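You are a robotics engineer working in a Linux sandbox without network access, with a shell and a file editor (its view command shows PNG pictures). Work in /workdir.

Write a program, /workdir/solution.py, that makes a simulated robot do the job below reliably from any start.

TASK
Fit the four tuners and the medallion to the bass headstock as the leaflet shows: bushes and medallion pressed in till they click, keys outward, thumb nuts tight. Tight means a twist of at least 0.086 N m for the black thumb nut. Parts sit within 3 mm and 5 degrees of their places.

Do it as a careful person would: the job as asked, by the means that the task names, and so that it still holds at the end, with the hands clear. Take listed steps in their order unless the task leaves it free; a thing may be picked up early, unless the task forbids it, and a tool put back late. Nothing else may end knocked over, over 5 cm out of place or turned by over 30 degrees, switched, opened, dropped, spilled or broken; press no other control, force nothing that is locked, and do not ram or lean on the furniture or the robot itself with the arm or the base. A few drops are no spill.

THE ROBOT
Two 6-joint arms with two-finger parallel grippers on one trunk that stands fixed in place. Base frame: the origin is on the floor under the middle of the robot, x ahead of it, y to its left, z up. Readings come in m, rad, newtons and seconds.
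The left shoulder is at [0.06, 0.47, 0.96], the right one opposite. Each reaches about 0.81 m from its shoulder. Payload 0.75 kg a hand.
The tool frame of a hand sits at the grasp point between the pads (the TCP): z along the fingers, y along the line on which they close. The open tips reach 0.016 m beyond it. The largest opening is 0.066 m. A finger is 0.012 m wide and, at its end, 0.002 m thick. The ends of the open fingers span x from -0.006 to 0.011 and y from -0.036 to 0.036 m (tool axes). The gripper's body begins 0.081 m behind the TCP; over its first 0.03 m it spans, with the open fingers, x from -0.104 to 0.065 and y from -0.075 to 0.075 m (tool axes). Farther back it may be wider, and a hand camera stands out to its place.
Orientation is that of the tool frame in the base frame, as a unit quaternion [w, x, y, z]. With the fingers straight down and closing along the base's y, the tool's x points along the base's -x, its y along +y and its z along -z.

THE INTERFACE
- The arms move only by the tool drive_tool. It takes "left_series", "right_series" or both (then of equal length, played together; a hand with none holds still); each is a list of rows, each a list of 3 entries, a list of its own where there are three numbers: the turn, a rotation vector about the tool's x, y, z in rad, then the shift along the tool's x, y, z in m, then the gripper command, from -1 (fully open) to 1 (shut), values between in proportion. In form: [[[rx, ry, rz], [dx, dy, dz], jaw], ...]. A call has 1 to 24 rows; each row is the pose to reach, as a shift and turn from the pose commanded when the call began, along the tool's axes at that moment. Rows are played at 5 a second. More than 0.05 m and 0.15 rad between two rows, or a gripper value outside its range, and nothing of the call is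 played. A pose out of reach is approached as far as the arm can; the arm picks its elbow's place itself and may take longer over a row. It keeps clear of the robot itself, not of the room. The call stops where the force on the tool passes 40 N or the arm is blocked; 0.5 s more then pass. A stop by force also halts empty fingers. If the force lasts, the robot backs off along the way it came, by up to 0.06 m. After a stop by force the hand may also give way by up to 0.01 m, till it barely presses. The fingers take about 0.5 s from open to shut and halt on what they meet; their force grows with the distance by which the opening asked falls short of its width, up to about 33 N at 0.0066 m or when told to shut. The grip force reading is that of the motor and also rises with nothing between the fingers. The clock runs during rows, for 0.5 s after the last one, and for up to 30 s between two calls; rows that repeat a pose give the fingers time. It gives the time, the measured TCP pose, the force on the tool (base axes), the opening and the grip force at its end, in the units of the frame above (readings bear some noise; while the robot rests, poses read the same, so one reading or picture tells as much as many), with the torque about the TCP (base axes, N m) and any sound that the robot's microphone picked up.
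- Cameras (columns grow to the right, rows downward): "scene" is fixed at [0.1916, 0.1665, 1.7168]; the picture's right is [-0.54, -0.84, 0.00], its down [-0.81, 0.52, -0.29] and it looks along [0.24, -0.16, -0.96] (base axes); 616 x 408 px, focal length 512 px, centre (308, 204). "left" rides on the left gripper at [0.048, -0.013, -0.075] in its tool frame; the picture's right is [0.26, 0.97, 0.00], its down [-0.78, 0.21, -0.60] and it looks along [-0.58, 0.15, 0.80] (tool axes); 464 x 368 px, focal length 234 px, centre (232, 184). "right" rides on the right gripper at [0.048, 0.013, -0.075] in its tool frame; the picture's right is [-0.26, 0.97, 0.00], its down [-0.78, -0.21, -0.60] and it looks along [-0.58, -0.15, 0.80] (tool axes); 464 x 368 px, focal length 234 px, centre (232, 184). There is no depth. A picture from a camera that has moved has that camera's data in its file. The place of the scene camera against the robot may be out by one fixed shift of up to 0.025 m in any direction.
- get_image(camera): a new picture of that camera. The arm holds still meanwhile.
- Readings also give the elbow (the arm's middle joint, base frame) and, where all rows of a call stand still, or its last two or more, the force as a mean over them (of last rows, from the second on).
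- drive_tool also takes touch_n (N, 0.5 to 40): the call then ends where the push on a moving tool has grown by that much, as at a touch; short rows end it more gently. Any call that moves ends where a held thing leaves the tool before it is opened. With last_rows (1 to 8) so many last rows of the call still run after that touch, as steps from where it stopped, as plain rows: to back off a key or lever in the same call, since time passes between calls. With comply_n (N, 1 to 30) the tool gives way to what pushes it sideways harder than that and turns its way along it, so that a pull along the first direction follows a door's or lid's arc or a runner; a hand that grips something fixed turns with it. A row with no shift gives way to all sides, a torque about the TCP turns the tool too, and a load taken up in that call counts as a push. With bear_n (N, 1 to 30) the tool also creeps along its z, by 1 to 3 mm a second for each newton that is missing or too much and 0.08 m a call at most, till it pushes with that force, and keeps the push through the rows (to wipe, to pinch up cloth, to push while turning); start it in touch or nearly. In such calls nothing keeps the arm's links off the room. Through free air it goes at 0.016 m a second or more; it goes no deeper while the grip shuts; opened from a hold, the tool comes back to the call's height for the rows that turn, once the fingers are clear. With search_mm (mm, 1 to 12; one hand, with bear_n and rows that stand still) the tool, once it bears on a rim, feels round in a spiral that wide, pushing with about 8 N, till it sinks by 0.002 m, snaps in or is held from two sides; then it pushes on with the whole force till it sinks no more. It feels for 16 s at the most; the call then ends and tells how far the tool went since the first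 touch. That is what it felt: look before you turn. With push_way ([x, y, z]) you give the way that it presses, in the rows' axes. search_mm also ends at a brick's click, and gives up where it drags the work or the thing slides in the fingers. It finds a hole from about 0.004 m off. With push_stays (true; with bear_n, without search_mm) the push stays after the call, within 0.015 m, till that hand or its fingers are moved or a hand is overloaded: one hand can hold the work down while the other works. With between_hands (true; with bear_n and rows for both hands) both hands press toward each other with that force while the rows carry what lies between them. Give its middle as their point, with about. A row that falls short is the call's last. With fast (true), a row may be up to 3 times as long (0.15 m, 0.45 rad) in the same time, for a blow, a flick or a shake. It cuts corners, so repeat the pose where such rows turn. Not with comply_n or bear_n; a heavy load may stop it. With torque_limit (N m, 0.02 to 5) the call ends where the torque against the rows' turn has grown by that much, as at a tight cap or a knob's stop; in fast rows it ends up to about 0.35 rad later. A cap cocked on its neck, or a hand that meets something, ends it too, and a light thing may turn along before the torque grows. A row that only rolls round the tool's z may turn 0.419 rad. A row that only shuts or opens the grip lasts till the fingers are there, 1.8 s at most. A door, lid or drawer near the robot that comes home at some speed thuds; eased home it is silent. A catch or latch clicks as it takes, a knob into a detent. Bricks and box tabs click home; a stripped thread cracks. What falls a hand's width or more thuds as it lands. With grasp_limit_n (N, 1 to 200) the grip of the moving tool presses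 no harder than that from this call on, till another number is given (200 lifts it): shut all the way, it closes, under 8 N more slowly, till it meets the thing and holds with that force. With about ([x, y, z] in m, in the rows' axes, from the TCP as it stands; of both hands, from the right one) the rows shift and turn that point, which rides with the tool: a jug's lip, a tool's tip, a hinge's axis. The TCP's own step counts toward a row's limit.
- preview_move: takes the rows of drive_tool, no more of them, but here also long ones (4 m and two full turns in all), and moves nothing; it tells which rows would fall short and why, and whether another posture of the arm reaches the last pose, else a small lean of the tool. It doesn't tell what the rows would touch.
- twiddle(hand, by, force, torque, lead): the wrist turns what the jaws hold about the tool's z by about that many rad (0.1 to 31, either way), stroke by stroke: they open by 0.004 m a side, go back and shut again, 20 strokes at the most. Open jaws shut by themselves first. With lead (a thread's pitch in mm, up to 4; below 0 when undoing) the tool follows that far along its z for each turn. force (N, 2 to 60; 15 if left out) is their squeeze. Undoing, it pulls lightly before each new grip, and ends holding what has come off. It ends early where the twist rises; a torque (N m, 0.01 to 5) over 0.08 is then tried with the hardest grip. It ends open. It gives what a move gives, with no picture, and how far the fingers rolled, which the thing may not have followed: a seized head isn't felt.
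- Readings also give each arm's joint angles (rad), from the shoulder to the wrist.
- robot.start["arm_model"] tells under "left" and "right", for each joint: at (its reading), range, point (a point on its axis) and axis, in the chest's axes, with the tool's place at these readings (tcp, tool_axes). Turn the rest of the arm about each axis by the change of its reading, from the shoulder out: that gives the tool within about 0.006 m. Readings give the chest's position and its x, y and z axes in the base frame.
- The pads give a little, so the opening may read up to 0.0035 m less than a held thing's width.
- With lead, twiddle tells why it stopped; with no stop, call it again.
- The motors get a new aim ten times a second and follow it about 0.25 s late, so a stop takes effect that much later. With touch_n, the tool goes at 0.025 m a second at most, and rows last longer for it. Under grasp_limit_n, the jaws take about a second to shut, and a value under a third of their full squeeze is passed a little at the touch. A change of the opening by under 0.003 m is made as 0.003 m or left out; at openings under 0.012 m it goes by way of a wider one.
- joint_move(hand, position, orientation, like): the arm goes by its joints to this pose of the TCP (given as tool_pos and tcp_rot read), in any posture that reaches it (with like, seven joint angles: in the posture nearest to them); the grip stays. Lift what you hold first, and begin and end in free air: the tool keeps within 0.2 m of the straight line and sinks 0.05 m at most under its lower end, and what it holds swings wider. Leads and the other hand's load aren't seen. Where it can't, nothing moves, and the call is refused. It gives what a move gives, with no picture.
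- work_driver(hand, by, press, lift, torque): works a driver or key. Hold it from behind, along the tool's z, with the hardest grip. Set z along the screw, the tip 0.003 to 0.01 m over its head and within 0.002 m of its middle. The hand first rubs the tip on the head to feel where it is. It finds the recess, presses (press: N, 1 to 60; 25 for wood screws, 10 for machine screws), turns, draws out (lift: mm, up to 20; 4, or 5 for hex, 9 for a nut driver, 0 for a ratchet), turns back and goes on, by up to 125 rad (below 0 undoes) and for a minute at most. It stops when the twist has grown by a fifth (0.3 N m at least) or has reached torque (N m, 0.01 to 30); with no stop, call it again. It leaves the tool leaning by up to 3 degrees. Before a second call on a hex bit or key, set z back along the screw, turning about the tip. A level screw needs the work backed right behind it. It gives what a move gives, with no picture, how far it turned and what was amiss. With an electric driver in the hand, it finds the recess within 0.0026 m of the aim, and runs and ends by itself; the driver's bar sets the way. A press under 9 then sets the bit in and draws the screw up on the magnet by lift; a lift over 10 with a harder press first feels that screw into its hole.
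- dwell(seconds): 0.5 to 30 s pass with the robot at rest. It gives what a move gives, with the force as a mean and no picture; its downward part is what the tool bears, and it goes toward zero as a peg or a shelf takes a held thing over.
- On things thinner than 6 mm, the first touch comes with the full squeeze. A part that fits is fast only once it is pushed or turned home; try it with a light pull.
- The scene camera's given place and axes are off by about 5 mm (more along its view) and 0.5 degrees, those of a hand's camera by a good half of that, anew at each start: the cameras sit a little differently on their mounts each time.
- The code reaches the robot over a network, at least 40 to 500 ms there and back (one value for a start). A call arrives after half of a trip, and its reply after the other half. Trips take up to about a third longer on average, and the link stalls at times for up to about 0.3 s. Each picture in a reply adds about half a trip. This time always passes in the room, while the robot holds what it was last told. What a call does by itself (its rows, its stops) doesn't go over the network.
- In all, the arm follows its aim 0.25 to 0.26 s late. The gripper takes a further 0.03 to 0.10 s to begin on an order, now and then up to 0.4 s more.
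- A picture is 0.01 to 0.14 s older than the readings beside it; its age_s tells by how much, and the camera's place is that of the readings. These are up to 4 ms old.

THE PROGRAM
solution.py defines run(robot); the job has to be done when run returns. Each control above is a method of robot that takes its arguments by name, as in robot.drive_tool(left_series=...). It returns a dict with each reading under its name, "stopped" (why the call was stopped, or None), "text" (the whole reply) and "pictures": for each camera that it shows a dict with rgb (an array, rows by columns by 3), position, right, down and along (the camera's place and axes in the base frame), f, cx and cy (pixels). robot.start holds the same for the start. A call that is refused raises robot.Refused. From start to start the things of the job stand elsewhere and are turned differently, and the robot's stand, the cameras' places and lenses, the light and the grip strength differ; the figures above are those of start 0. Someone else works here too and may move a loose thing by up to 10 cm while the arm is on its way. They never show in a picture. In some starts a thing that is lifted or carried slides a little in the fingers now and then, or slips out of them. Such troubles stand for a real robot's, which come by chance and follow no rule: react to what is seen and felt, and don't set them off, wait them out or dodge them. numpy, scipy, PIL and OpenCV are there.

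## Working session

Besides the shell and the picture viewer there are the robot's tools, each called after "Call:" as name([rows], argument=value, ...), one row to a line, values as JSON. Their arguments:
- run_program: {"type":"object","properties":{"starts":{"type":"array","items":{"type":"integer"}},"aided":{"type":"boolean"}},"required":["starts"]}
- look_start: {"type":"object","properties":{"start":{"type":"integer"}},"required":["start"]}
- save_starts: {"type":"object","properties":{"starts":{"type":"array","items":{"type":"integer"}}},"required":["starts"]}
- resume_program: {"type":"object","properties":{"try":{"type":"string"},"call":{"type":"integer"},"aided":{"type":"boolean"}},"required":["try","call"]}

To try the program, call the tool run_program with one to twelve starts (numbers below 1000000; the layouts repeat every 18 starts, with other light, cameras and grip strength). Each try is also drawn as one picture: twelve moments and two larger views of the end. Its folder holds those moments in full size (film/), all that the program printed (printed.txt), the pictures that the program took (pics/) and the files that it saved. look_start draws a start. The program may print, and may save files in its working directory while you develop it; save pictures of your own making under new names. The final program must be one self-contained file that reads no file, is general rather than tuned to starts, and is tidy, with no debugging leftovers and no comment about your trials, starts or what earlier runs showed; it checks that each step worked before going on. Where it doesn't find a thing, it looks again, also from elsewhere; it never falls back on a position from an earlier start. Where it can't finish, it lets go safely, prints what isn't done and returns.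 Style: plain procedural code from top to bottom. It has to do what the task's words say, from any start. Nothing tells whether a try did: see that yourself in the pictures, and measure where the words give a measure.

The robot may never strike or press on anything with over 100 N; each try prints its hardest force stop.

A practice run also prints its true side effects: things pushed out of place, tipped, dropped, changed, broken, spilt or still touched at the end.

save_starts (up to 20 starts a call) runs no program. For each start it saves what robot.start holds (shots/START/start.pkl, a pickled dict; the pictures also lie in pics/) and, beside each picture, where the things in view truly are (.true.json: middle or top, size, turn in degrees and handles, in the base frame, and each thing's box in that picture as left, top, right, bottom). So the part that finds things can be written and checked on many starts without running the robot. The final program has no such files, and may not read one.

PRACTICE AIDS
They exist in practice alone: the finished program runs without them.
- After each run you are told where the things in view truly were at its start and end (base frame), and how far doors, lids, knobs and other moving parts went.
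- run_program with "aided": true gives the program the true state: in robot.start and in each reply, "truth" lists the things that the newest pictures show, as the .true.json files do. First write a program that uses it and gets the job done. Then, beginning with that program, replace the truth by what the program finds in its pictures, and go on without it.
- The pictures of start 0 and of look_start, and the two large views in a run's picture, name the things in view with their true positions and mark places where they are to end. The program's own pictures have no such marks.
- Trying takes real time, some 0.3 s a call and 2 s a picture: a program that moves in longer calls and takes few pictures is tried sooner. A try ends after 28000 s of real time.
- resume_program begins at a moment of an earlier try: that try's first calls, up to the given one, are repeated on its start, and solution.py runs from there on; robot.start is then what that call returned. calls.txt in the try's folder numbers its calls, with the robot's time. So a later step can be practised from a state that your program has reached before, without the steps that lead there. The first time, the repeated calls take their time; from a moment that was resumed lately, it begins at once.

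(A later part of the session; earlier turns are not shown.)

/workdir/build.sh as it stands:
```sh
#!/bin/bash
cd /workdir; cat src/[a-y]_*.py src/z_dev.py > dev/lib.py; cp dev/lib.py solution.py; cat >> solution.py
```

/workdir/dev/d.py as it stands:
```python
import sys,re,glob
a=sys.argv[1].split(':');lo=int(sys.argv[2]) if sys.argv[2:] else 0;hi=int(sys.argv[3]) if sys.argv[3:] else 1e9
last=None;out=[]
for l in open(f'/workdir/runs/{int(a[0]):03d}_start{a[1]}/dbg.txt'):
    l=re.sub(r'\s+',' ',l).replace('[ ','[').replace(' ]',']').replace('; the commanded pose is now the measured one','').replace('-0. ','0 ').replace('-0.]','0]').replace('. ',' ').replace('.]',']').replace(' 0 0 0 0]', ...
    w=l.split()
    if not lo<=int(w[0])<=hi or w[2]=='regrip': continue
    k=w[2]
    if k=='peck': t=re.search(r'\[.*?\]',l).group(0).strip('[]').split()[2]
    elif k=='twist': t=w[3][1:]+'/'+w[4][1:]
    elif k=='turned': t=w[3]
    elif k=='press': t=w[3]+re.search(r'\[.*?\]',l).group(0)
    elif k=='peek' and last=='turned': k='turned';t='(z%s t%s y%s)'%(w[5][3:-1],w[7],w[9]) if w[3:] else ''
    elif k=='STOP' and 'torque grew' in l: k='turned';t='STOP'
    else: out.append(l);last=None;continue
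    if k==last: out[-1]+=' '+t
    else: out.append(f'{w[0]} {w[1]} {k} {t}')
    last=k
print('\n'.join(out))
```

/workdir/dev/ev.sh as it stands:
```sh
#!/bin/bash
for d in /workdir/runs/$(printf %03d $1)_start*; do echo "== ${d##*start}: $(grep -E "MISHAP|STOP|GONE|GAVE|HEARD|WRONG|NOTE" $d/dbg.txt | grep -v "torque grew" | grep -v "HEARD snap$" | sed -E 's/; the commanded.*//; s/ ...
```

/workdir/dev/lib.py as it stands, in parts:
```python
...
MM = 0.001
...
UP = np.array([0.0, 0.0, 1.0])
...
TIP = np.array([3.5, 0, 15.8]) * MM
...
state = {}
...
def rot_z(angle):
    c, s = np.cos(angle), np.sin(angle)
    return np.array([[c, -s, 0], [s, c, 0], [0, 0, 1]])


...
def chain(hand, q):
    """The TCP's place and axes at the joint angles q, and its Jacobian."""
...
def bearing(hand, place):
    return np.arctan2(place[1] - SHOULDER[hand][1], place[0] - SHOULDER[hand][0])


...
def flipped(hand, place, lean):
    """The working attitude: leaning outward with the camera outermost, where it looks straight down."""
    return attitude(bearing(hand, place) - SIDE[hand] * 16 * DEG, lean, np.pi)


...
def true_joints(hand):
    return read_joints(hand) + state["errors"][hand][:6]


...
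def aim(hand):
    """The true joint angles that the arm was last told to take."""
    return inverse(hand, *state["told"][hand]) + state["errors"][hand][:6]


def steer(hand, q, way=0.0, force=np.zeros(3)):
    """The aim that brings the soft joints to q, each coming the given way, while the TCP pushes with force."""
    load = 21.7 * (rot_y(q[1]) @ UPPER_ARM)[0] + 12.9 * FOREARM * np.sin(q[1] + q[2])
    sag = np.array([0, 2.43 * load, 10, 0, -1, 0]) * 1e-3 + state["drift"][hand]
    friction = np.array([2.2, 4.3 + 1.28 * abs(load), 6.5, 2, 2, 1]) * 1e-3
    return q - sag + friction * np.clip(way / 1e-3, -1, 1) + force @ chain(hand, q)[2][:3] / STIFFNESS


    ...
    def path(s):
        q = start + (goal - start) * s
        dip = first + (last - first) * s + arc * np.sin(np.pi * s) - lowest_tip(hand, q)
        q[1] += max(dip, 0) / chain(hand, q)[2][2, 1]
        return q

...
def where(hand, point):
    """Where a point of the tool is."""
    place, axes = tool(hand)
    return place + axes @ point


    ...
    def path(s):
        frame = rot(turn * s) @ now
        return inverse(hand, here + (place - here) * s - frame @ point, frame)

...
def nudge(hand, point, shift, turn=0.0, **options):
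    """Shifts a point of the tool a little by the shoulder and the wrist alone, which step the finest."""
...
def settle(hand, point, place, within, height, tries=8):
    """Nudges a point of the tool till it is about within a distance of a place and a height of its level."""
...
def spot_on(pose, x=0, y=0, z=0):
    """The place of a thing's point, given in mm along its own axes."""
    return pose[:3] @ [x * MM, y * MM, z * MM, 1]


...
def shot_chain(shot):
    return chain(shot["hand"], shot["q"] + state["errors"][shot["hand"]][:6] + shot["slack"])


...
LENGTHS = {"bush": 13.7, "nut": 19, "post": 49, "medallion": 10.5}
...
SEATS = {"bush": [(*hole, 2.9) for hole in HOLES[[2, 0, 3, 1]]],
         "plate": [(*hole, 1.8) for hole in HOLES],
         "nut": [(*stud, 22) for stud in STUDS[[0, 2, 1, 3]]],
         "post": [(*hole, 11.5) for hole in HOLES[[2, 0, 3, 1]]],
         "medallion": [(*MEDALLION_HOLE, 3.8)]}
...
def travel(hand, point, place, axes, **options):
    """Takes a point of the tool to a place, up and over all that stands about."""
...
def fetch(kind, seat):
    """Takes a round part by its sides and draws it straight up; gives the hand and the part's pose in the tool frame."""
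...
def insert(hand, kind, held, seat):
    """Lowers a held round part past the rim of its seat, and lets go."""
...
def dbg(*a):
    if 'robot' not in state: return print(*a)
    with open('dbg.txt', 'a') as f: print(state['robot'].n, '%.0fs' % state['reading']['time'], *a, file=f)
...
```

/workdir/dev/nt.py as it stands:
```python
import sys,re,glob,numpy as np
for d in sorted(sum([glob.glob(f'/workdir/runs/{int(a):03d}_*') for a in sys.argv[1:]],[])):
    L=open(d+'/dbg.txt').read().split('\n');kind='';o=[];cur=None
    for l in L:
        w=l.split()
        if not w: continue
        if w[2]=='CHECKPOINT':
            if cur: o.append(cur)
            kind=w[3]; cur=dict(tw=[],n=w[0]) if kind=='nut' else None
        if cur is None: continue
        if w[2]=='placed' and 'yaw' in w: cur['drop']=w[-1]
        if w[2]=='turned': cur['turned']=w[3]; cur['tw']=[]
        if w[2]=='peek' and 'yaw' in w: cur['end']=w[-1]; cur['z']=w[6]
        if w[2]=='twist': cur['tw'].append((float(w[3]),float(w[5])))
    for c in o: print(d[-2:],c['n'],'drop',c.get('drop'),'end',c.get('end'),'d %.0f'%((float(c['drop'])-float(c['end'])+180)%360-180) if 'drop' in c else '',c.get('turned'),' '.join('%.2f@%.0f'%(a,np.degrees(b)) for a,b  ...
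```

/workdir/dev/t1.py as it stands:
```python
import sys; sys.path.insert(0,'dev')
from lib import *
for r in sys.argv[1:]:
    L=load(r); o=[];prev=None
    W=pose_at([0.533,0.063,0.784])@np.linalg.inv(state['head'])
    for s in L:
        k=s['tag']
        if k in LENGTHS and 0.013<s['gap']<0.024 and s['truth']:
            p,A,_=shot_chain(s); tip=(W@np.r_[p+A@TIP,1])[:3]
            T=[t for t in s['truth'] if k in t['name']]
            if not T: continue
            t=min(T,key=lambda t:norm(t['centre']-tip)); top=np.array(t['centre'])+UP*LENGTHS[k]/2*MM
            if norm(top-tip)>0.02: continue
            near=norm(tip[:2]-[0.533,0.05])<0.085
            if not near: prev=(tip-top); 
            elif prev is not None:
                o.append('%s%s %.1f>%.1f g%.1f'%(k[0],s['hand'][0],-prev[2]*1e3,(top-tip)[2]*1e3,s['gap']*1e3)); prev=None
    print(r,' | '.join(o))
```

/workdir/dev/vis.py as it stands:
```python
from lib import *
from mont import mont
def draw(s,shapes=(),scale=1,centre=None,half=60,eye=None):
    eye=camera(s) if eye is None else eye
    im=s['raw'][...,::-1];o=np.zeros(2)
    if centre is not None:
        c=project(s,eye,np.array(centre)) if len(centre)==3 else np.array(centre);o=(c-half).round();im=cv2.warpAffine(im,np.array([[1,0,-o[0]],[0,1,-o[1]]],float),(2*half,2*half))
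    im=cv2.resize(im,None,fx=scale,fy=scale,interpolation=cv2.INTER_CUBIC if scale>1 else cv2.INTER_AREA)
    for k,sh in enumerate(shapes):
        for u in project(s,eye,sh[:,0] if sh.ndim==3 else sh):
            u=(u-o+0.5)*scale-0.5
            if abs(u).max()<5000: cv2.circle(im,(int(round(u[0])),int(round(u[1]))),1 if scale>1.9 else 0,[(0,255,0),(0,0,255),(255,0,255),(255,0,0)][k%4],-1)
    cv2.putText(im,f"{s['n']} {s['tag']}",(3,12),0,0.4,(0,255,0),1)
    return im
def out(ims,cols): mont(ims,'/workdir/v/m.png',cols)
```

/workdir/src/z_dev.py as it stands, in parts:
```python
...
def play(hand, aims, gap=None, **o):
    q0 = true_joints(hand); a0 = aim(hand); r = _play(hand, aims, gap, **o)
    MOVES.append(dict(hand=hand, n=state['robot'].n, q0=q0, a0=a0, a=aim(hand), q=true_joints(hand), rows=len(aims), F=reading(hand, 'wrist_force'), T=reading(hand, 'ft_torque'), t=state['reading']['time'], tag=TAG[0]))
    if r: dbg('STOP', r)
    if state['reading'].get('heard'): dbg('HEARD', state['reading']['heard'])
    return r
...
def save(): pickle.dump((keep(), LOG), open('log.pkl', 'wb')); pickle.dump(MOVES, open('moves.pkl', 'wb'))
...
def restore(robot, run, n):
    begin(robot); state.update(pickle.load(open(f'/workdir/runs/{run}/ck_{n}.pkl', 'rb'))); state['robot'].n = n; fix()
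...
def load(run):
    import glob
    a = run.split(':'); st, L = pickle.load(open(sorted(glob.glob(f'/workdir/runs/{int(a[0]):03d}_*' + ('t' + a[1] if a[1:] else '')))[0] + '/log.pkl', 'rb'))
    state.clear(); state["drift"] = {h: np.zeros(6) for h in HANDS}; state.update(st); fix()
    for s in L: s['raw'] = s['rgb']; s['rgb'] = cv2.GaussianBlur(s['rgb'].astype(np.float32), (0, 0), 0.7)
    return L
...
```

Call:
run_program(starts=[17,1], aided=true)

```text
start 17: the program ran to its end; ended at 1931 s after 1247 calls; force stops 2, the hardest at 40 N; side effects: none; picture: runs/041_start17/film.png
truly, at the start (base frame, m): tuner plate middle [0.469, 0.22, 0.746], turned -76.0 degrees; geared string post middle [0.441, -0.069, 0.769], turned -90.0 degrees; tuner plate middle [0.468, 0.348, 0.746], turned -73.0 degrees; geared string post middle [0.441, -0.123, 0.769], turned -90.0 degrees; tuner plate middle [0.581, 0.215, 0.746], turned -95.0 degrees; geared string post middle [0.441, -0.177, 0.769], turned -90.0 degrees; tuner plate middle [0.704, 0.24, 0.746], turned -69.0 degrees; geared string post middle [0.441, -0.231, 0.769], turned -90.0 degrees; brass bush middle [0.365, 0.165, 0.757], turned -96.0 degrees; black thumb nut middle [0.361, -0.07, 0.766], turned -90.0 degrees; brass bush middle [0.361, 0.13, 0.757], turned -90.0 degrees; black thumb nut middle [0.361, -0.12, 0.766], turned -90.0 degrees; brass bush middle [0.361, 0.08, 0.757], turned -90.0 degrees; black thumb nut middle [0.361, -0.17, 0.766], turned -90.0 degrees; brass bush middle [0.361, 0.03, 0.757], turned -90.0 degrees; black thumb nut middle [0.361, -0.22, 0.766], turned -90.0 degrees
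truly, at the end (base frame, m): tuner plate middle [0.469, 0.22, 0.746], turned -76.0 degrees; geared string post middle [0.441, -0.069, 0.769], turned -90.0 degrees; tuner plate middle [0.468, 0.348, 0.746], turned -73.0 degrees; geared string post middle [0.441, -0.123, 0.769], turned -90.0 degrees; tuner plate middle [0.581, 0.215, 0.746], turned -95.0 degrees; geared string post middle [0.441, -0.177, 0.769], turned -90.0 degrees; tuner plate middle [0.704, 0.24, 0.746], turned -69.0 degrees; geared string post middle [0.441, -0.231, 0.769], turned -90.0 degrees; brass bush middle [0.512, 0.108, 0.78], turned -92.0 degrees; black thumb nut middle [0.361, -0.07, 0.766], turned -90.0 degrees; brass bush middle [0.554, 0.088, 0.78], turned -77.0 degrees; black thumb nut middle [0.361, -0.12, 0.766], turned -90.0 degrees; brass bush middle [0.512, 0.038, 0.78], turned -82.0 degrees; black thumb nut middle [0.361, -0.17, 0.766], turned -90.0 degrees; brass bush middle [0.554, 0.018, 0.777], turned 180.0 degrees; black thumb nut middle [0.361, -0.22, 0.766], turned -90.0 degrees
Trouble with a bush: no loose bush is to be seen
Trouble with a bush: no loose bush is to be seen
Trouble with a bush: no loose bush is to be seen
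Trouble with a bush: no loose bush is to be seen
Trouble with a bush: no loose bush is to be seen
Trouble with a bush: no loose bush is to be seen
Trouble with a bush: no loose bush is to be seen
Trouble with a bush: no loose bush is to be seen
Trouble with a bush: no loose bush is to be seen
Trouble with a bush: no loose bush is to be seen
Trouble with a bush: no loose bush is to be seen
Stopped: a bush could not be fitted. Not fitted: bush, plate, plate, plate, plate, nut, nut, nut, nut, post, post, post, post, medallion.

start 1: the program ran to its end; ended at 2332 s after 1559 calls; force stops 1, the hardest at 60 N; side effects: none; picture: runs/041_start1/film.png
truly, at the start (base frame, m): tuner plate middle [0.461, 0.142, 0.746], turned -88.0 degrees; geared string post middle [0.441, -0.069, 0.769], turned -90.0 degrees; tuner plate middle [0.433, 0.295, 0.746], turned -68.0 degrees; geared string post middle [0.441, -0.123, 0.769], turned -90.0 degrees; tuner plate middle [0.568, 0.176, 0.746], turned -80.0 degrees; geared string post middle [0.441, -0.177, 0.769], turned -90.0 degrees; tuner plate middle [0.571, 0.329, 0.746], turned -76.0 degrees; geared string post middle [0.441, -0.231, 0.769], turned -90.0 degrees; brass bush middle [0.361, 0.18, 0.757], turned -91.0 degrees; black thumb nut middle [0.361, -0.07, 0.766], turned -90.0 degrees; brass bush middle [0.361, 0.13, 0.757], turned -90.0 degrees; black thumb nut middle [0.361, -0.12, 0.766], turned -90.0 degrees; brass bush middle [0.35, 0.097, 0.757], turned -88.0 degrees; black thumb nut middle [0.361, -0.17, 0.766], turned -90.0 degrees; brass bush middle [0.361, 0.03, 0.757], turned -90.0 degrees; black thumb nut middle [0.361, -0.22, 0.766], turned -90.0 degrees
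truly, at the end (base frame, m): tuner plate middle [0.578, 0.018, 0.79], turned 89.0 degrees; geared string post middle [0.512, 0.108, 0.772], turned -74.0 degrees; tuner plate middle [0.578, 0.087, 0.79], turned 90.0 degrees; geared string post middle [0.554, 0.088, 0.772], turned -76.0 degrees; tuner plate middle [0.488, 0.038, 0.79], turned -90.0 degrees; geared string post middle [0.512, 0.038, 0.772], turned -81.0 degrees; tuner plate middle [0.487, 0.109, 0.79], turned -90.0 degrees; geared string post middle [0.554, 0.018, 0.772], turned -82.0 degrees; black thumb nut middle [0.554, 0.111, 0.796], turned -65.0 degrees; black thumb nut middle [0.512, 0.085, 0.796], turned -75.0 degrees; black thumb nut middle [0.554, 0.041, 0.796], turned -69.0 degrees; brass bush middle [0.554, 0.018, 0.78], turned -72.0 degrees; black thumb nut middle [0.512, 0.015, 0.796], turned -111.0 degrees; red jumper middle [0.461, 0.484, 0.748], turned -78.0 degrees; black wound coil middle [0.527, 0.478, 0.746], turned -94.0 degrees; cream wound coil middle [0.587, 0.478, 0.746], turned -87.0 degrees
The four tuners and the medallion are fitted.
```

```bash
cd /workdir; dev/ev.sh 41; python dev/d.py 41:17 60 420 | cut -c1-300 | head -90
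```

```text
== 1: 640 GONE nut [ 0.37 -0.11 0.78]|918 STOP row 10 (left): left the tool|956 STOP row 2 (left): 60 N |983 STOP row 24 (left): left the tool|1023 STOP row 2 (left): left the tool|
== 17: 352 NOTE askew|359 NOTE square False|424 MISHAP no loose bush is to be seen|431 NOTE askew|444 STOP row 1 (right): 40 N |444 NOTE square False|510 MISHAP no loose bush is to be seen|517 NOTE askew|
85 191s SURVEY {'bush': [[-172, -34], [-168, 102], [-172, 67], [-172, 16]], 'plate': [[-40, 163], [-41, 291], [72, 150], [193, 187]], 'nut': [[-170, -184], [-171, -133], [-170, -234], [-171, -283]], 'post': [[-92, -294], [-92, -132], [-92, -240], [-92, -186]], 'medallion': [[-172, -84]]}
85 191s CHECKPOINT bush
92 204s sight3 [-0.1 -0.7 -2.1 0 0 0] 0.89
92 204s FETCH bush left lean 18
96 209s sight1 [-0.4 0.1] 0.86
99 215s at [0.2 0 -0.1] F [0 0 0] gap 0.0338
101 216s hold [-0.2 -0.1] 0.71 tilt 0.0 gap 0.0162 [0.364, 0.165, 0.757] tilt 0 yaw -96.0
102 220s held [0.2 1 67.8] F [-1 0 -3] gap 0.0162
105 224s hold [0.1 -0.3] 0.79 tilt 0.4 gap 0.0162 [0.513, 0.109, 0.797] tilt 0 yaw -90.0
105 224s head [0.3 0.1]
106 226s peck 3.9 3.9 2.4 2.1 -1.2 -3 -3 -3 -2.5 -3.5 -3.8 -6.8
118 243s peek [0.513, 0.108, 0.786] tilt 1 yaw -90.0
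127 254s head [-0.1 0 0 0 0 0.1]
127 254s sight3 [-0.2 0.2 0.4 0 0 0] 0.82
127 254s placed 0.82 [0.512, 0.108, 0.781] tilt 0 yaw -92.0
129 256s head [0 -0.1]
136 268s over [0.4 0.2 1.4] F [7 -1 -1] gap 0.0133
137 270s press 1[0.4 -0.2 0.3] 6[-0.2 0.1 -1]
139 273s HEARD snap
139 273s press 12[-0.2 0.2 -1.9]
143 277s peek [0.512, 0.108, 0.78] tilt 0 yaw -92.0
143 277s CHECKPOINT bush
150 286s sight3 [-0.2 -0.8 -2.4 0 0 0] 0.87
150 286s FETCH bush left lean 18
154 292s sight1 [-0.1 0.3] 0.9
156 296s at [0.6 -0.3 0.7] F [2 0 -2] gap 0.0338
158 297s hold [-0.6 -0.5] 0.81 tilt 0.0 gap 0.0166 [0.361, 0.13, 0.757] tilt 0 yaw -90.0
159 301s held [1.4 -0.9 71.6] F [2 0 -1] gap 0.0166
162 305s hold [0 -0.1] 0.7 tilt 0.4 gap 0.0166 [0.554, 0.087, 0.797] tilt 0 yaw -79.0
162 305s head [0.1 0.3 -0.1 0 0 0.2]
163 308s peck 0.7 0.5 -2.2 -3.7 -6.8
168 314s peek [0.554, 0.088, 0.786] tilt 1 yaw -79.0
177 324s head [0 0.1 -0.1 0 0 0]
177 324s sight3 [0 0.1 1.1 0 0 0] 0.84
177 324s placed 0.84 [0.554, 0.088, 0.781] tilt 0 yaw -79.0
179 327s head [0 -0.1 -0.2 0 0 -0.1]
190 344s over [-0.4 0 1.9] F [4 0 -2] gap 0.013
191 346s press 1[-1.6 0 0] 6[-1.8 0.1 -0.9]
193 349s HEARD snap
193 349s press 12[-1.4 -0.1 -2.1]
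197 354s peek [0.554, 0.088, 0.78] tilt 0 yaw -77.0
197 354s CHECKPOINT bush
204 363s sight3 [-0.2 -0.6 -1.8 0 0 0] 0.84
204 363s FETCH bush left lean 18
208 368s sight1 [-0.6 0.4] 0.9
210 372s at [-0.4 -0.1 0.1] F [-2 -1 -2] gap 0.0338
212 374s hold [-0.3 -0.1] 0.83 tilt 0.0 gap 0.0166 [0.361, 0.08, 0.757] tilt 0 yaw -90.0
213 378s held [1.4 -0.1 69.3] F [5 0 0] gap 0.0166
216 382s hold [-0.1 -0.1] 0.83 tilt 0.3 gap 0.0166 [0.511, 0.038, 0.796] tilt 0 yaw -82.0
216 382s head [0 -0.5 0.1 0 0 0.1]
217 384s peck 2.2 0.7 0.7 -3 -4.8
222 390s peek [0.512, 0.038, 0.788] tilt 0 yaw -82.0
231 401s head [0.1 -0.1 -0.1 0 0 0]
231 401s sight3 [-0.3 0.5] 0.85
231 401s placed 0.85 [0.512, 0.038, 0.781] tilt 0 yaw -82.0
233 403s head [0.1 -0.2 -0.1 0 0 0]
241 416s over [0.1 -0.3 1.6] F [5 0 -1] gap 0.0126
242 418s press 1[-0.6 0 0.2] 6[-1 0 -0.5]
244 422s HEARD snap
244 422s press 12[-1.2 -0.3 -1.8]
248 426s peek [0.512, 0.038, 0.78] tilt 0 yaw -82.0
248 426s CHECKPOINT bush
255 434s sight3 [-0.2 0.3 -0.6 0 0 0] 0.88
255 434s FETCH bush left lean 30
259 440s sight1 [-0.1 0.3] 0.92
262 446s at [0.1 -0.2 -0.2] F [0 0 -1] gap 0.0338
264 447s hold [0.2 -0.1] 0.92 tilt 0.0 gap 0.0166 [0.361, 0.03, 0.757] tilt 0 yaw -90.0
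265 451s held [0.9 -0.4 67.9] F [4 0 -1] gap 0.0166
268 455s hold [0 0.1] 0.9 tilt 0.5 gap 0.0166 [0.553, 0.019, 0.794] tilt 2 yaw -77.0
268 455s head [-0.1 0 -0.1 0 0 0]
269 457s peck 2.7 -0.2 -0.4 -0.7 -0.8 -1 -1.3 -0.6 -1.5 -1.9 -1 -0.9 -1 -0.9 -1.6 -1.3 -1.5 -1.7
288 485s hold [-0.7 1.4] 0.62 tilt 0.1 gap 0.0166 [0.554, 0.017, 0.796] tilt 19 yaw -81.0
288 485s head [0.3 0 -0.1 0 0 0.1]
289 487s peck 3.8 2.7 1.5 -0.9 -0.5 -0.8 -1.2 -1.3 -1.2 -1.1 -1.3 -0.6 -0.7 -0.9 -1.1 -1 -1.1 -1.3 -1.7 -1.6 -1.6 -1.6 -1.5 -0.5
314 524s hold [-0.1 0.2] 0.78 tilt 0.2 gap 0.0166 [0.554, 0.017, 0.796] tilt 13 yaw -88.0
314 524s head [0.2 -0.1]
315 526s peck -0.5 -2.7 -2.4 -2.3 -2.5 -2.7 -2.8 -2.9 -2.8 -2.8 -2.9 -3.3 -3.2 -3.3 -3.3 -3.2 -3.2 -3.6 -3.7 -3.4 -2.6 -2.4 -1.4 -1.9 -3.1 -2.9 -2.7 -3.6
343 567s peek [0.553, 0.017, 0.789] tilt 14 yaw -94.0
352 578s head [0.6 -0.2 -0.1 0 0 0]
352 578s sight3 [-0.2 3 -0.3 0 0 0] 0.58
352 578s placed 0.58 [0.554, 0.017, 0.785] tilt 46 yaw -95.0
352 578s NOTE askew
359 590s NOTE square False
```

```bash
cd /workdir && awk '$1>=268 && $1<=343 && $3=="peck"' runs/041_start17/dbg.txt | sed -E 's/ +/ /g; s/gap.*//; s/^[0-9]+ [0-9]+s peck //' | tr '\n' '|' | cut -c1-2600; cat > dev/t7.py <<'E'
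import sys; sys.path.insert(0,'dev')
from vis import *
L=load('41:17'); ims=[]
for s in L:
    if s['n'] in (259,264,268,288,314,343,348,350,352,354):
        p,A,_=shot_chain(s); c=p+A@TIP if s['gap']<0.04 else spot_on(state['head'],21,-45)
        ims.append(draw(s,(),3,c,45))
out(ims,5)
E
python dev/t7.py && echo ok
```

```text
[ 1. -0.4 2.7] F [7 1 0] |[-0.5 0. -0.2] F [-2 0 -1] |[ 1.3 -0.1 -0.4] F [5 0 0] |[ 0.9 -0.2 -0.7] F [6 1 4] |[ 0.8 -0.1 -0.8] F [7 1 3] |[ 0.6 -0.1 -1. ] F [12 1 3] |[-0.3 -0.2 -1.3] F [ 3 1 -1] |[ 1.5 -0.2 -0.6] F [10 1 2] |[ 0. 0.2 -1.5] F [ 3 0 -2] |[-1. -0.1 -1.9] F [-8 -1 0] |[ 1. -0.2 -1. ] F [-1 0 0] |[ 0.6 -0.4 -0.9] F [2 0 0] |[ 0.4 -0.1 -1. ] F [ 0 -1 0] |[ 1.7 -0.3 -0.9] F [-2 -1 0] |[ 0.3 0.4 -1.6] F [-1 1 0] |[ 0.4 -0.4 -1.3] F [7 1 0] |[ 0.7 -0.4 -1.5] F [0 0 3] |[-0.5 0.1 -1.7] F [ 3 1 -1] |[-0.1 0.8 3.8] F [-6 -1 -1] |[-0.1 -0.7 2.7] F [4 0 0] |[0.3 0.3 1.5] F [ 7 1 -1] |[-0.2 -0.5 -0.9] F [-8 1 -1] |[ 1. -0.6 -0.5] F [6 1 0] |[ 0.6 -0.5 -0.8] F [0 0 1] |[ 0.2 -0.5 -1.2] F [4 0 2] |[ 0. -0.6 -1.3] F [0 0 2] |[ 0.9 -0.7 -1.2] F [0 1 2] |[ 1.1 -0.5 -1.1] F [-4 1 2] |[-0.1 -0.4 -1.3] F [7 0 2] |[ 1.5 -1.3 -0.6] F [0 1 2] |[ 1.1 -1.2 -0.7] F [10 1 2] |[ 0.4 -0.9 -0.9] F [5 1 0] |[ 0.8 -0.8 -1.1] F [9 1 3] |[ 0.8 -0.8 -1. ] F [10 0 1] |[ 0.8 -0.8 -1.1] F [8 0 0] |[ 1.3 -0.4 -1.3] F [-1 0 2] |[ 0.6 -0.1 -1.7] F [10 1 0] |[ 0.5 -0.1 -1.6] F [9 0 1] |[ 1.6 -0.1 -1.6] F [-3 -1 1] |[ 1.2 -0.1 -1.6] F [2 1 1] |[ 0.5 0.1 -1.5] F [0 0 0] |[ 2.4 -0.2 -0.5] F [4 0 0] |[-1.6 0.3 -0.5] F [ 3 1 -2] |[-1.6 0.8 -2.7] F [-6 0 -2] |[ 0.3 -0.6 -2.4] F [6 1 1] |[ 0.5 -0.6 -2.3] F [1 0 2] |[-0.7 -0.5 -2.5] F [1 1 0] |[ 0.1 0. -2.7] F [8 1 1] |[ 0.2 0.1 -2.8] F [10 0 4] |[ 0.4 0.1 -2.9] F [3 0 3] |[ 0.3 0. -2.8] F [7 1 0] |[ 0.3 -0. -2.8] F [6 1 2] |[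 0.4 -0. -2.9] F [9 2 3] |[-0.6 0.1 -3.3] F [6 2 2] |[-0.2 0.2 -3.2] F [7 1 1] |[ 0.2 0.1 -3.3] F [-2 1 5] |[ 0.1 0.1 -3.3] F [-4 0 4] |[ 0.3 0. -3.2] F [6 2 4] |[ 0.3 0. -3.2] F [-4 0 3] |[-0.4 -0. -3.6] F [5 0 4] |[-0.4 0. -3.7] F [6 1 4] |[-0.4 -0.3 -3.4] F [2 0 3] |[ 0.8 -0.5 -2.6] F [-4 0 1] |[ 0.9 -1.2 -2.4] F [-8 0 0] |[-0.7 -0.9 -1.4] F [-9 -1 0] |[ 1. -0.9 -1.9] F [ 1 1 -1] |[-1.1 -0.2 -3.1] F [-5 -1 -2] |[ 0.1 -0.2 -2.9] F [0 0 2] |[ 1. 0.3 -2.7] F [4 0 3] |[-1.8 -0.4 -3.6] F [-1 0 0] |
ok
```

View /workdir/v/m.png

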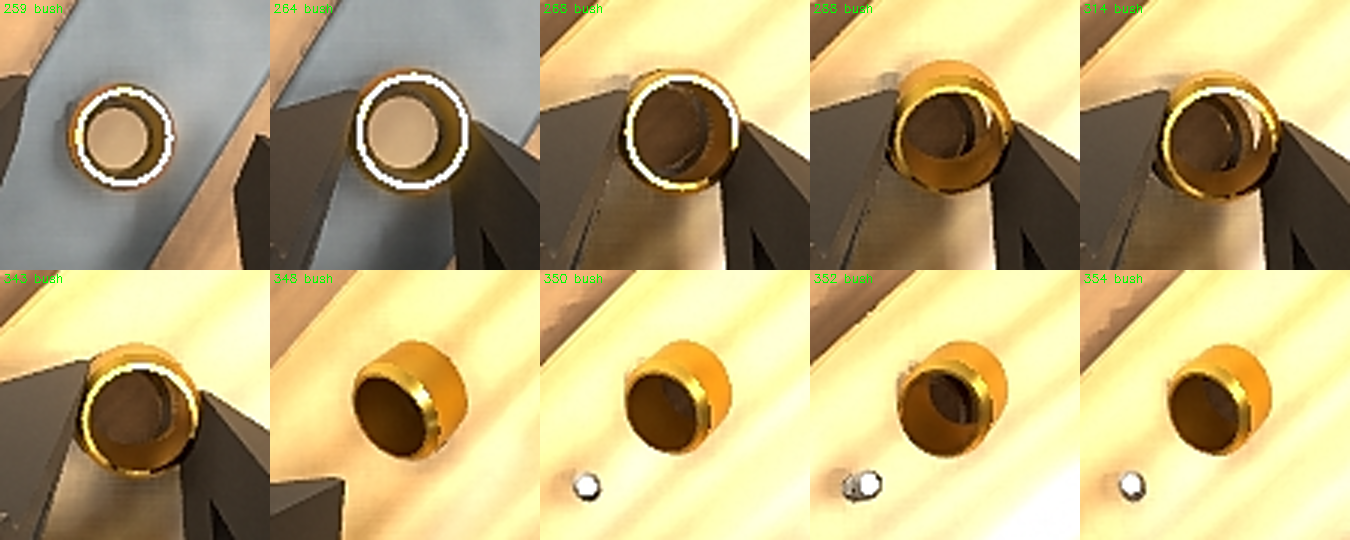

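```bash
cd /workdir; cat > dev/t8.py <<'E'
import sys,glob,re; sys.path.insert(0,'dev')
from lib import *
rows=[]
for d in sorted(glob.glob('/workdir/runs/039_*')+glob.glob('/workdir/runs/041_*')):
    if d.endswith(('39_start2','39_start17')): continue
    M={m['n']:m for m in pickle.load(open(d+'/moves.pkl','rb'))}
    prev=None
    for l in open(d+'/dbg.txt'):
        w=l.split()
        if w[2]=='CHECKPOINT': kind=w[3]
        if w[2]!='peck': prev=None; continue
        v=np.array(re.search(r'\[(.*?)\]',l).group(1).split(),float); m=M[int(w[0])]
        if prev is not None and kind!='plate' and (v[2]>0.8 or (prev[2]-v[2]>1.5 and v[2]>-1)) :
            h=m['hand'];q=m['q0'];p,A,J=chain(h,q); pt=TIP+A.T@(-UP*(LENGTHS[kind]-6)*MM)
            mv=J[:3]+np.cross(J[3:].T,A@pt).T; B=rot_z(bearing(h,p)); ch=np.zeros(6);u=[1,3,4,5]
            ch[u]=np.linalg.solve(np.vstack([mv,J[5]])[:,u],np.r_[B@np.r_[-prev[:2],-2.5]*MM,0])
            e=m['q']-q-ch
            rows.append(np.r_[ch*1e3,e*1e3,(B.T@mv*e*1e3)[0],(B.T@mv*e*1e3)[1],v[:2],int(d.split('start')[1])])
        prev=v
R=np.array(rows); print(len(R)); print('intended',R[:,:6].mean(0),R[:,:6].std(0)); print('err',R[:,6:12].mean(0),R[:,6:12].std(0))
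print('x by joint',R[:,12:18].mean(0),R[:,12:18].std(0)); print('y by joint',R[:,18:24].mean(0),R[:,18:24].std(0)); print('xy',R[:,24:26].mean(0),R[:,24:26].std(0))
for j in (3,4):
    for lo,hi in zip([-30,-8,-5,-3,-2,-1,0,1,2,3,5,8],[-8,-5,-3,-2,-1,0,1,2,3,5,8,30]):
        k=(R[:,j]>=lo)&(R[:,j]<hi)
        if k.sum()>2: print(j,lo,hi,k.sum(),'%.2f +- %.2f'%(R[k,6+j].mean(),R[k,6+j].std()),end=' | ')
    print()
E
python dev/t8.py; python dev/t1.py 41:17 41:1 39:9 39:10
```

```text
212
intended [ 0.    4.37  0.    0.12 -2.48  0.61] [0.   1.02 0.   7.71 4.57 6.39]
err [-0.23 -2.2  -0.38  0.66  1.23 -0.54] [0.61 2.36 4.   6.44 4.   7.03]
x by joint [-0.    0.36  0.11 -0.03 -0.24 -0.  ] [0.   0.39 1.23 0.19 0.8  0.03]
y by joint [-0.15  0.02  0.    0.06 -0.08 -0.  ] [0.39 0.03 0.07 0.72 0.32 0.12]
xy [ 0.19 -0.14] [0.84 0.61]
3 -30 -8 19 3.00 +- 8.58 | 3 -8 -5 16 -1.45 +- 6.43 | 3 -5 -3 18 -0.37 +- 4.80 | 3 -3 -2 13 1.00 +- 4.35 | 3 -2 -1 16 -0.11 +- 2.91 | 3 -1 0 11 0.38 +- 4.32 | 3 0 1 29 0.72 +- 3.09 | 3 1 2 20 0.49 +- 4.24 | 3 2 3 11 2.04 +- 6.65 | 3 3 5 20 0.05 +- 5.94 | 3 5 8 12 -2.67 +- 6.79 | 3 8 30 25 1.95 +- 10.12 | 
4 -30 -8 26 1.15 +- 3.54 | 4 -8 -5 36 1.83 +- 4.12 | 4 -5 -3 36 2.28 +- 3.49 | 4 -3 -2 14 1.18 +- 3.22 | 4 -2 -1 25 1.18 +- 4.73 | 4 -1 0 19 0.03 +- 3.16 | 4 0 1 16 -0.18 +- 4.34 | 4 1 2 9 2.48 +- 3.88 | 4 2 3 8 -0.65 +- 3.64 | 4 3 5 14 0.09 +- 3.68 | 4 5 8 4 1.33 +- 5.43 | 4 8 30 5 2.90 +- 4.03 | Traceback (most recent call last):
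  File "/workdir/dev/t1.py", line 2, in <module>
    from lib import *
  File "/workdir/dev/lib.py", line 4, in <module>
    from scipy.interpolate import CubicSpline
    from ._interpolate import *
    import scipy.special as spec
    from ._support_alternative_backends import *
    from scipy._lib._array_api import (
    ...<2 lines>...
    )
    from scipy._lib.array_api_compat import (
    ...<11 lines>...
    )
    from numpy import *  # noqa: F403  # pyright: ignore[reportWildcardImportFromLibrary]
    ^^^^^^^^^^^^^^^^^^^
  File "<frozen importlib._bootstrap>", line 1418, in _handle_fromlist
  File "<frozen importlib._bootstrap>", line 1420, in _handle_fromlist
    import numpy.testing as testing
    from ._private import extbuild
    import pathlib
    from ._local import *
    import ntpath
  File "<frozen importlib._bootstrap>", line 1360, in _find_and_load
  File "<frozen importlib._bootstrap>", line 1331, in _find_and_load_unlocked
  File "<frozen importlib._bootstrap>", line 935, in _load_unlocked
  File "<frozen importlib._bootstrap>", line 1176, in exec_module
  File "<frozen ntpath>", line 172, in <module>
  File "/workdir/dev/nt.py", line 2, in <module>
    for d in sorted(sum([glob.glob(f'/workdir/runs/{int(a):03d}_*') for a in sys.argv[1:]],[])):
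                                                    ~~~^^^
ValueError: invalid literal for int() with base 10: '41:17'
```

```bash
cd /workdir && mv dev/nt.py dev/nuts.py; rm -rf dev/__pycache__; python dev/t1.py 41:17 41:1 39:9 39:10; cat > dev/t9.py <<'E'
import sys; sys.path.insert(0,'dev')
from lib import *
np.set_printoptions(precision=1,suppress=True,linewidth=200,formatter={'float':lambda x:'%5.1f'%x})
a=sys.argv[1].split(':'); M=pickle.load(open(f'/workdir/runs/{int(a[0]):03d}_start{a[1]}/moves.pkl','rb'))
for m in M:
    if int(sys.argv[2])<=m['n']<=int(sys.argv[3]): print(m['n'],m['rows'],'da',(m['a']-m['a0'])*1e3,'dq',(m['q']-m['q0'])*1e3,'q-a',(m['q']-m['a'])*1e3)
E
python dev/t9.py 41:17 180 191; python dev/t9.py 41:17 266 276;  python dev/t9.py 41:17 287 293
```

```text
41:17 bl 7.1>7.1 g16.2 | bl 6.8>7.3 g16.6 | bl 6.6>6.7 g16.6 | bl 6.2>5.8 g16.6
41:1 bl 6.6>5.5 g16.3 | bl 7.1>6.3 g16.7 | bl 7.7>6.3 g16.8 | bl 6.5>4.1 g16.8 | nl 6.1>5.7 g16.8 | nl 6.2>5.4 g16.7 | nl 4.1>4.6 g16.7 | nr 6.3>7.1 g16.3 | pl 7.3>7.6 g21.1 | pl 8.4>8.4 g21.1 | pr 6.5>7.4 g21.1 | pr 8.4>10.3 g21.1
39:9 bl 6.8>7.7 g16.5 | bl 7.1>8.1 g16.7 | bl 7.4>7.9 g16.4 | bl 6.1>7.2 g16.9 | nl 6.2>7.8 g16.8 | nl 6.0>7.5 g16.8 | nl 4.3>6.5 g16.6 | nr 7.5>7.3 g16.4 | pl 7.4>8.9 g21.3 | pl 8.8>10.0 g21.3 | pr 11.1>10.0 g21.1 | pr 9.8>9.9 g21.3
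39:10 bl 8.7>7.1 g16.4 | bl 7.7>6.8 g16.8 | bl 7.7>6.7 g16.8 | bl 7.4>6.0 g16.8 | nl 7.9>6.7 g16.4 | nl 9.0>8.6 g16.8 | nl 7.3>6.3 g16.4 | nr 10.2>7.5 g16.4 | pl 9.6>8.9 g21.2 | pl 8.1>8.3 g21.2 | pr 10.5>6.5 g21.2 | pr 11.2>9.5 g21.2
180 4 da [-19.9 190.3 -419.9 100.3 334.9 -104.5] dq [-17.2 193.0 -428.2  98.5 336.4 -106.9] q-a [  1.4  22.0   1.7  -0.5   3.7   1.5]
181 4 da [  0.0  32.2  22.4  -3.7 -53.6   7.4] dq [ -0.5  40.1  21.8  -4.4 -47.9   8.3] q-a [  0.9  29.9   1.1  -1.2   9.5   2.4]
182 3 da [ -0.6   9.5  -4.0   1.8  -2.0  -0.5] dq [  0.2   2.7   0.4   5.1  -7.8  -1.6] q-a [  1.6  23.1   5.6   2.0   3.7   1.3]
183 3 da [  0.1   0.3   0.3  -1.2  -1.0  -0.2] dq [ -0.3   0.8   5.4  -5.6  -7.6   0.6] q-a [  1.2  23.5  10.6  -2.3  -2.8   2.2]
184 3 da [ -0.2  -2.2   4.1   1.4  -4.5  -1.4] dq [ -0.3  -0.6   2.8   1.5  -5.3   0.8] q-a [  1.1  25.1   9.3  -2.2  -3.5   4.4]
185 3 da [ -0.2  -1.4   2.1   1.3  -1.9   0.3] dq [  0.1  -1.2   3.7   0.2  -4.7   0.3] q-a [  1.5  25.3  11.0  -3.3  -6.3   4.4]
186 3 da [  0.1  -1.8   2.8  -0.2  -2.4   0.2] dq [ -0.3  -1.4   4.2   2.4  -2.5  -1.4] q-a [  1.1  25.8  12.4  -0.7  -6.4   2.8]
187 3 da [ -0.2  -2.2   3.2   0.6  -3.4  -0.5] dq [  0.2  -1.4   1.5   1.6   0.9   0.6] q-a [  1.5  26.5  10.8   0.2  -2.2   3.8]
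188 3 da [  0.1  -1.0   1.1  -1.1  -1.8   1.4] dq [ -0.5  -3.1   0.3  -1.2   0.7  -1.1] q-a [  0.8  24.5   9.9   0.1   0.3   1.4]
189 3 da [ -0.4   0.0   0.2   1.6  -1.2  -1.4] dq [  0.4   0.1   0.1   5.5  -5.8  -1.8] q-a [  1.6  24.5   9.8   4.0  -4.4   1.0]
190 3 da [  0.3   0.1   0.1  -2.5   0.6   0.2] dq [ -0.1  -0.3  -0.2  -5.0   5.3   0.7] q-a [  1.2  24.1   9.5   1.5   0.3   1.5]
191 4 da [ -0.1  18.8   1.6   1.0   3.0  -0.7] dq [ -0.1   2.6   0.3   0.7   3.1  -0.6] q-a [  1.1   7.9   8.3   1.2   0.4   1.6]
266 8 da [211.5 446.1 -855.5 169.5 384.4 -208.6] dq [215.5 447.3 -855.3 169.4 391.6 -205.1] q-a [  4.7  22.8   3.7  -0.4   6.7   0.1]
267 5 da [ -0.4  42.9  20.7 -13.7 -62.1  19.8] dq [ -3.4  44.7  24.7  -7.1 -62.2  17.2] q-a [  1.7  24.6   7.8   6.3   6.6  -2.6]
269 3 da [ -0.7   5.4   0.9   1.0  -6.3   1.0] dq [ -1.2   2.7   1.4  -5.4 -17.5   5.5] q-a [  1.2  21.9   8.4  -0.2  -4.6   1.9]
270 3 da [ -1.2   0.1   1.4   4.8  -2.7  -1.8] dq [ -1.8   2.6   1.3  12.3   2.3 -10.2] q-a [  0.6  24.5   8.2   7.2   0.3  -6.6]
271 3 da [ -1.8   4.1   1.3   6.8  -6.3  -6.2] dq [ -0.1   2.0   0.3  -3.3 -11.1   1.1] q-a [  2.3  22.3   7.2  -2.8  -4.5   0.7]
272 3 da [ -0.1   0.3   0.3   0.3  -0.7  -2.7] dq [  0.1  -0.2   0.6  -0.6   1.5   1.1] q-a [  2.5  21.9   7.6  -3.7  -2.2   4.6]
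273 3 da [  0.1   0.2   0.6  -0.7  -1.1   1.8] dq [ -0.6  -1.1   3.0   2.5  -3.3   2.8] q-a [  1.9  20.5   9.9  -0.6  -4.5   5.5]
274 3 da [ -0.6  -1.0   3.0   1.8  -3.7   3.1] dq [ -0.9  -4.2  10.5   1.3 -10.8  -4.2] q-a [  1.5  17.4  17.4  -1.1 -11.6  -1.7]
275 3 da [ -0.9  -4.1  10.5  -0.1 -10.9  -3.6] dq [ -0.0  -0.5   0.4   1.1   4.4  -1.7] q-a [  2.4  20.9   7.3   0.2   3.8   0.2]
276 3 da [ -0.0   0.9   0.4   1.1  -5.1   0.6] dq [ -0.5  -2.2   6.7  -2.8 -17.2   1.3] q-a [  1.9  17.8  13.6  -3.7  -8.3   0.9]
287 3 da [  7.1  -0.5 -27.6 -24.9  38.2  24.7] dq [  8.4   1.4 -26.9 -26.1  42.1  27.0] q-a [  3.5  23.8   7.3  -2.5   4.0   1.5]
289 3 da [  1.1   5.4   0.3  -8.5 -14.0   6.8] dq [ -0.2   5.2  -5.3   0.7  -9.0   1.3] q-a [  2.3  23.6   1.6   6.7   8.9  -4.0]
290 3 da [ -0.2   3.1  -5.3   1.8   4.9  -2.6] dq [ -0.5   3.1  -2.3  -7.6   1.6   1.3] q-a [  2.0  23.7   4.6  -2.7   5.6  -0.1]
291 3 da [ -0.5   2.7  -2.3   2.3   0.8  -2.0] dq [  0.1   2.3  -0.1   4.8  -4.8  -0.0] q-a [  2.6  23.2   6.8  -0.2   0.0   1.9]
292 3 da [  0.1   2.2  -0.1  -0.9  -1.7   1.2] dq [ -0.9   4.9  -3.2   0.3   3.4  -3.5] q-a [  1.5  26.0   3.7   1.0   5.1  -2.8]
293 3 da [ -0.9   5.2  -3.2   4.0  -0.3  -3.9] dq [ -1.4   0.3  -0.1   3.3  -6.5  -0.8] q-a [  1.0  21.1   6.8   0.3  -1.1   0.3]
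```

```bash
cd /workdir; cat > dev/t7.py <<'E'
import sys; sys.path.insert(0,'dev')
from vis import *
L=load('41:17'); ims=[]
for s in L:
    if s['n'] in (88,92): ims.append(draw(s,(),3,spot_on(state['head'],-170,105,-25),60))
    if s['n'] in (251,255): ims.append(draw(s,(),3,spot_on(state['head'],-172,-10,-30),60))
out(ims,4)
E
python dev/t7.py && echo ok
```

```text
ok
```

View /workdir/v/m.png

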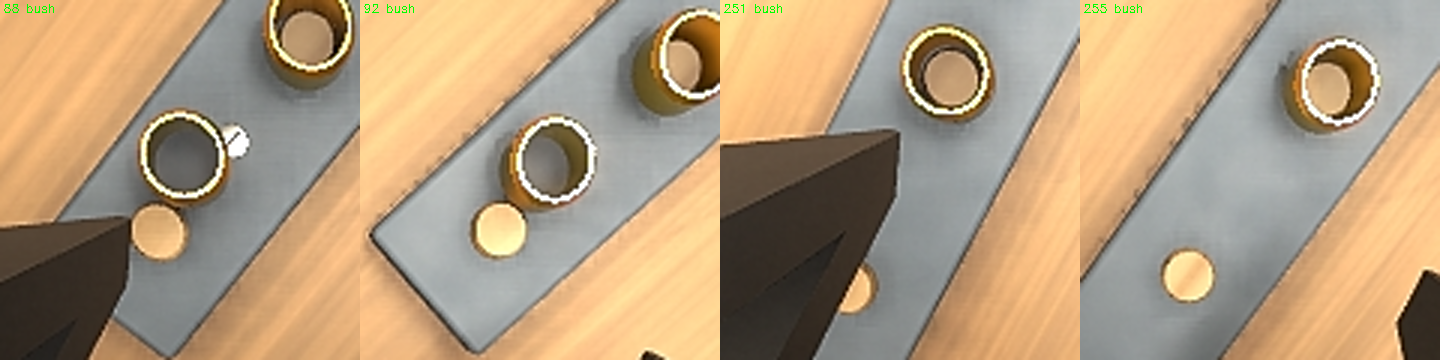

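```bash
cd /workdir && cat > dev/x.py <<'E'
def run(robot):
    restore(robot,'041_start17',248); seat=SEATS['bush'][3]
    try:
        hand,held=fetch('bush',seat); foot=spot_on(held,z=-13.7); place=spot_on(state['head'],*seat[:2],10)
        travel(hand,foot,place,flipped(hand,place,np.arccos(-held[2,2]))); B=rot_z(bearing(hand,place)); R={}
        e1=np.eye(6)[1]
        for i in range(9):
            for v in range(5):
                n0=state['robot'].n; settle(hand,foot,place,0.4*MM,0.7*MM); n1=state['robot'].n; p0=where(hand,foot); q=true_joints(hand); a=aim(hand)
                d=steer(hand,q+e1*0.004,e1)[1]-a[1]
                if v==0: nudge(hand,foot,-UP*2.5*MM)
                if v==1: play(hand,[a+e1*d*s for s in np.linspace(0.3,1,6)])
                if v==2: play(hand,[a+e1*d]*2)
                if v==3: play(hand,[a+e1*d*s for s in np.linspace(0.3,1,6)]+[a+e1*(d*s+0.004*(1-s)) for s in (0.75,0.5,0.25,0)])
                if v==4: play(hand,[a]*3)
                R.setdefault(v,[]).append(np.r_[(where(hand,foot)-p0)@B*1e3,(true_joints(hand)-q)*1e3,n1-n0])
        for v,r in R.items(): print(v,np.mean(r,0),np.std(r,0))
    finally: save()
E
./build.sh < dev/x.py; ls runs/041_start17 | grep ck_
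```

```text
ck_143.pkl
ck_197.pkl
ck_248.pkl
ck_53.pkl
ck_85.pkl
```

Call:
resume_program(try="041_start17", call=248, aided=true)

```text
start 17: the program ran to its end; ended at 732 s after 190 calls; force stops 0; side effects: bt bush3 is still touched; picture: runs/042_start17/film.png
truly, at the start (base frame, m): tuner plate middle [0.469, 0.22, 0.746], turned -76.0 degrees; geared string post middle [0.441, -0.069, 0.769], turned -90.0 degrees; tuner plate middle [0.468, 0.348, 0.746], turned -73.0 degrees; geared string post middle [0.441, -0.123, 0.769], turned -90.0 degrees; tuner plate middle [0.581, 0.215, 0.746], turned -95.0 degrees; geared string post middle [0.441, -0.177, 0.769], turned -90.0 degrees; tuner plate middle [0.704, 0.24, 0.746], turned -69.0 degrees; geared string post middle [0.441, -0.231, 0.769], turned -90.0 degrees; brass bush middle [0.365, 0.165, 0.757], turned -96.0 degrees; black thumb nut middle [0.361, -0.07, 0.766], turned -90.0 degrees; brass bush middle [0.361, 0.13, 0.757], turned -90.0 degrees; black thumb nut middle [0.361, -0.12, 0.766], turned -90.0 degrees; brass bush middle [0.361, 0.08, 0.757], turned -90.0 degrees; black thumb nut middle [0.361, -0.17, 0.766], turned -90.0 degrees; brass bush middle [0.361, 0.03, 0.757], turned -90.0 degrees; black thumb nut middle [0.361, -0.22, 0.766], turned -90.0 degrees
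truly, at the end (base frame, m): tuner plate middle [0.469, 0.22, 0.746], turned -76.0 degrees; geared string post middle [0.441, -0.069, 0.769], turned -90.0 degrees; tuner plate middle [0.468, 0.348, 0.746], turned -73.0 degrees; geared string post middle [0.441, -0.123, 0.769], turned -90.0 degrees; tuner plate middle [0.581, 0.215, 0.746], turned -95.0 degrees; geared string post middle [0.441, -0.177, 0.769], turned -90.0 degrees; tuner plate middle [0.704, 0.24, 0.746], turned -69.0 degrees; geared string post middle [0.441, -0.231, 0.769], turned -90.0 degrees; brass bush middle [0.512, 0.108, 0.78], turned -92.0 degrees; black thumb nut middle [0.361, -0.07, 0.766], turned -90.0 degrees; black thumb nut middle [0.361, -0.12, 0.766], turned -90.0 degrees; black thumb nut middle [0.361, -0.17, 0.766], turned -90.0 degrees; brass bush middle [0.554, 0.018, 0.802], turned -78.0 degrees; black thumb nut middle [0.361, -0.22, 0.766], turned -90.0 degrees; round blue medallion middle [0.361, -0.02, 0.757], turned -90.0 degrees; tuner leaflet middle [0.722, -0.061, 0.873], turned -89.0 degrees
0 [ 0.28 -0.31 -0.86 -0.15  1.47  0.75 -2.14 -3.59  0.45  1.89] [0.4  0.73 1.15 0.5  2.4  5.4  4.89 4.62 5.15 2.64]
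1 [-0.56 -0.19 -1.19 -0.16  0.91  1.54 -0.37 -0.08  0.01  4.11] [0.7  0.33 1.4  0.22 1.09 3.03 2.27 3.33 4.29 2.13]
2 [-0.45 -0.08 -1.43 -0.03  2.15 -0.24 -0.11  0.85  0.62  2.33] [0.6  0.31 1.12 0.18 1.98 1.68 1.98 2.99 1.33 2.05]
3 [-0.43 -0.18 -1.32 -0.01  2.58 -1.66 -0.51  2.5  -1.24  3.  ] [0.97 0.58 2.44 0.22 2.49 3.26 4.26 2.83 6.3  2.71]
4 [ 0.1  -0.03  0.24 -0.06 -0.25 -0.16 -0.03 -0.09  0.23  2.89] [0.1  0.08 0.09 0.15 0.17 0.49 0.72 0.63 0.55 1.91]
```

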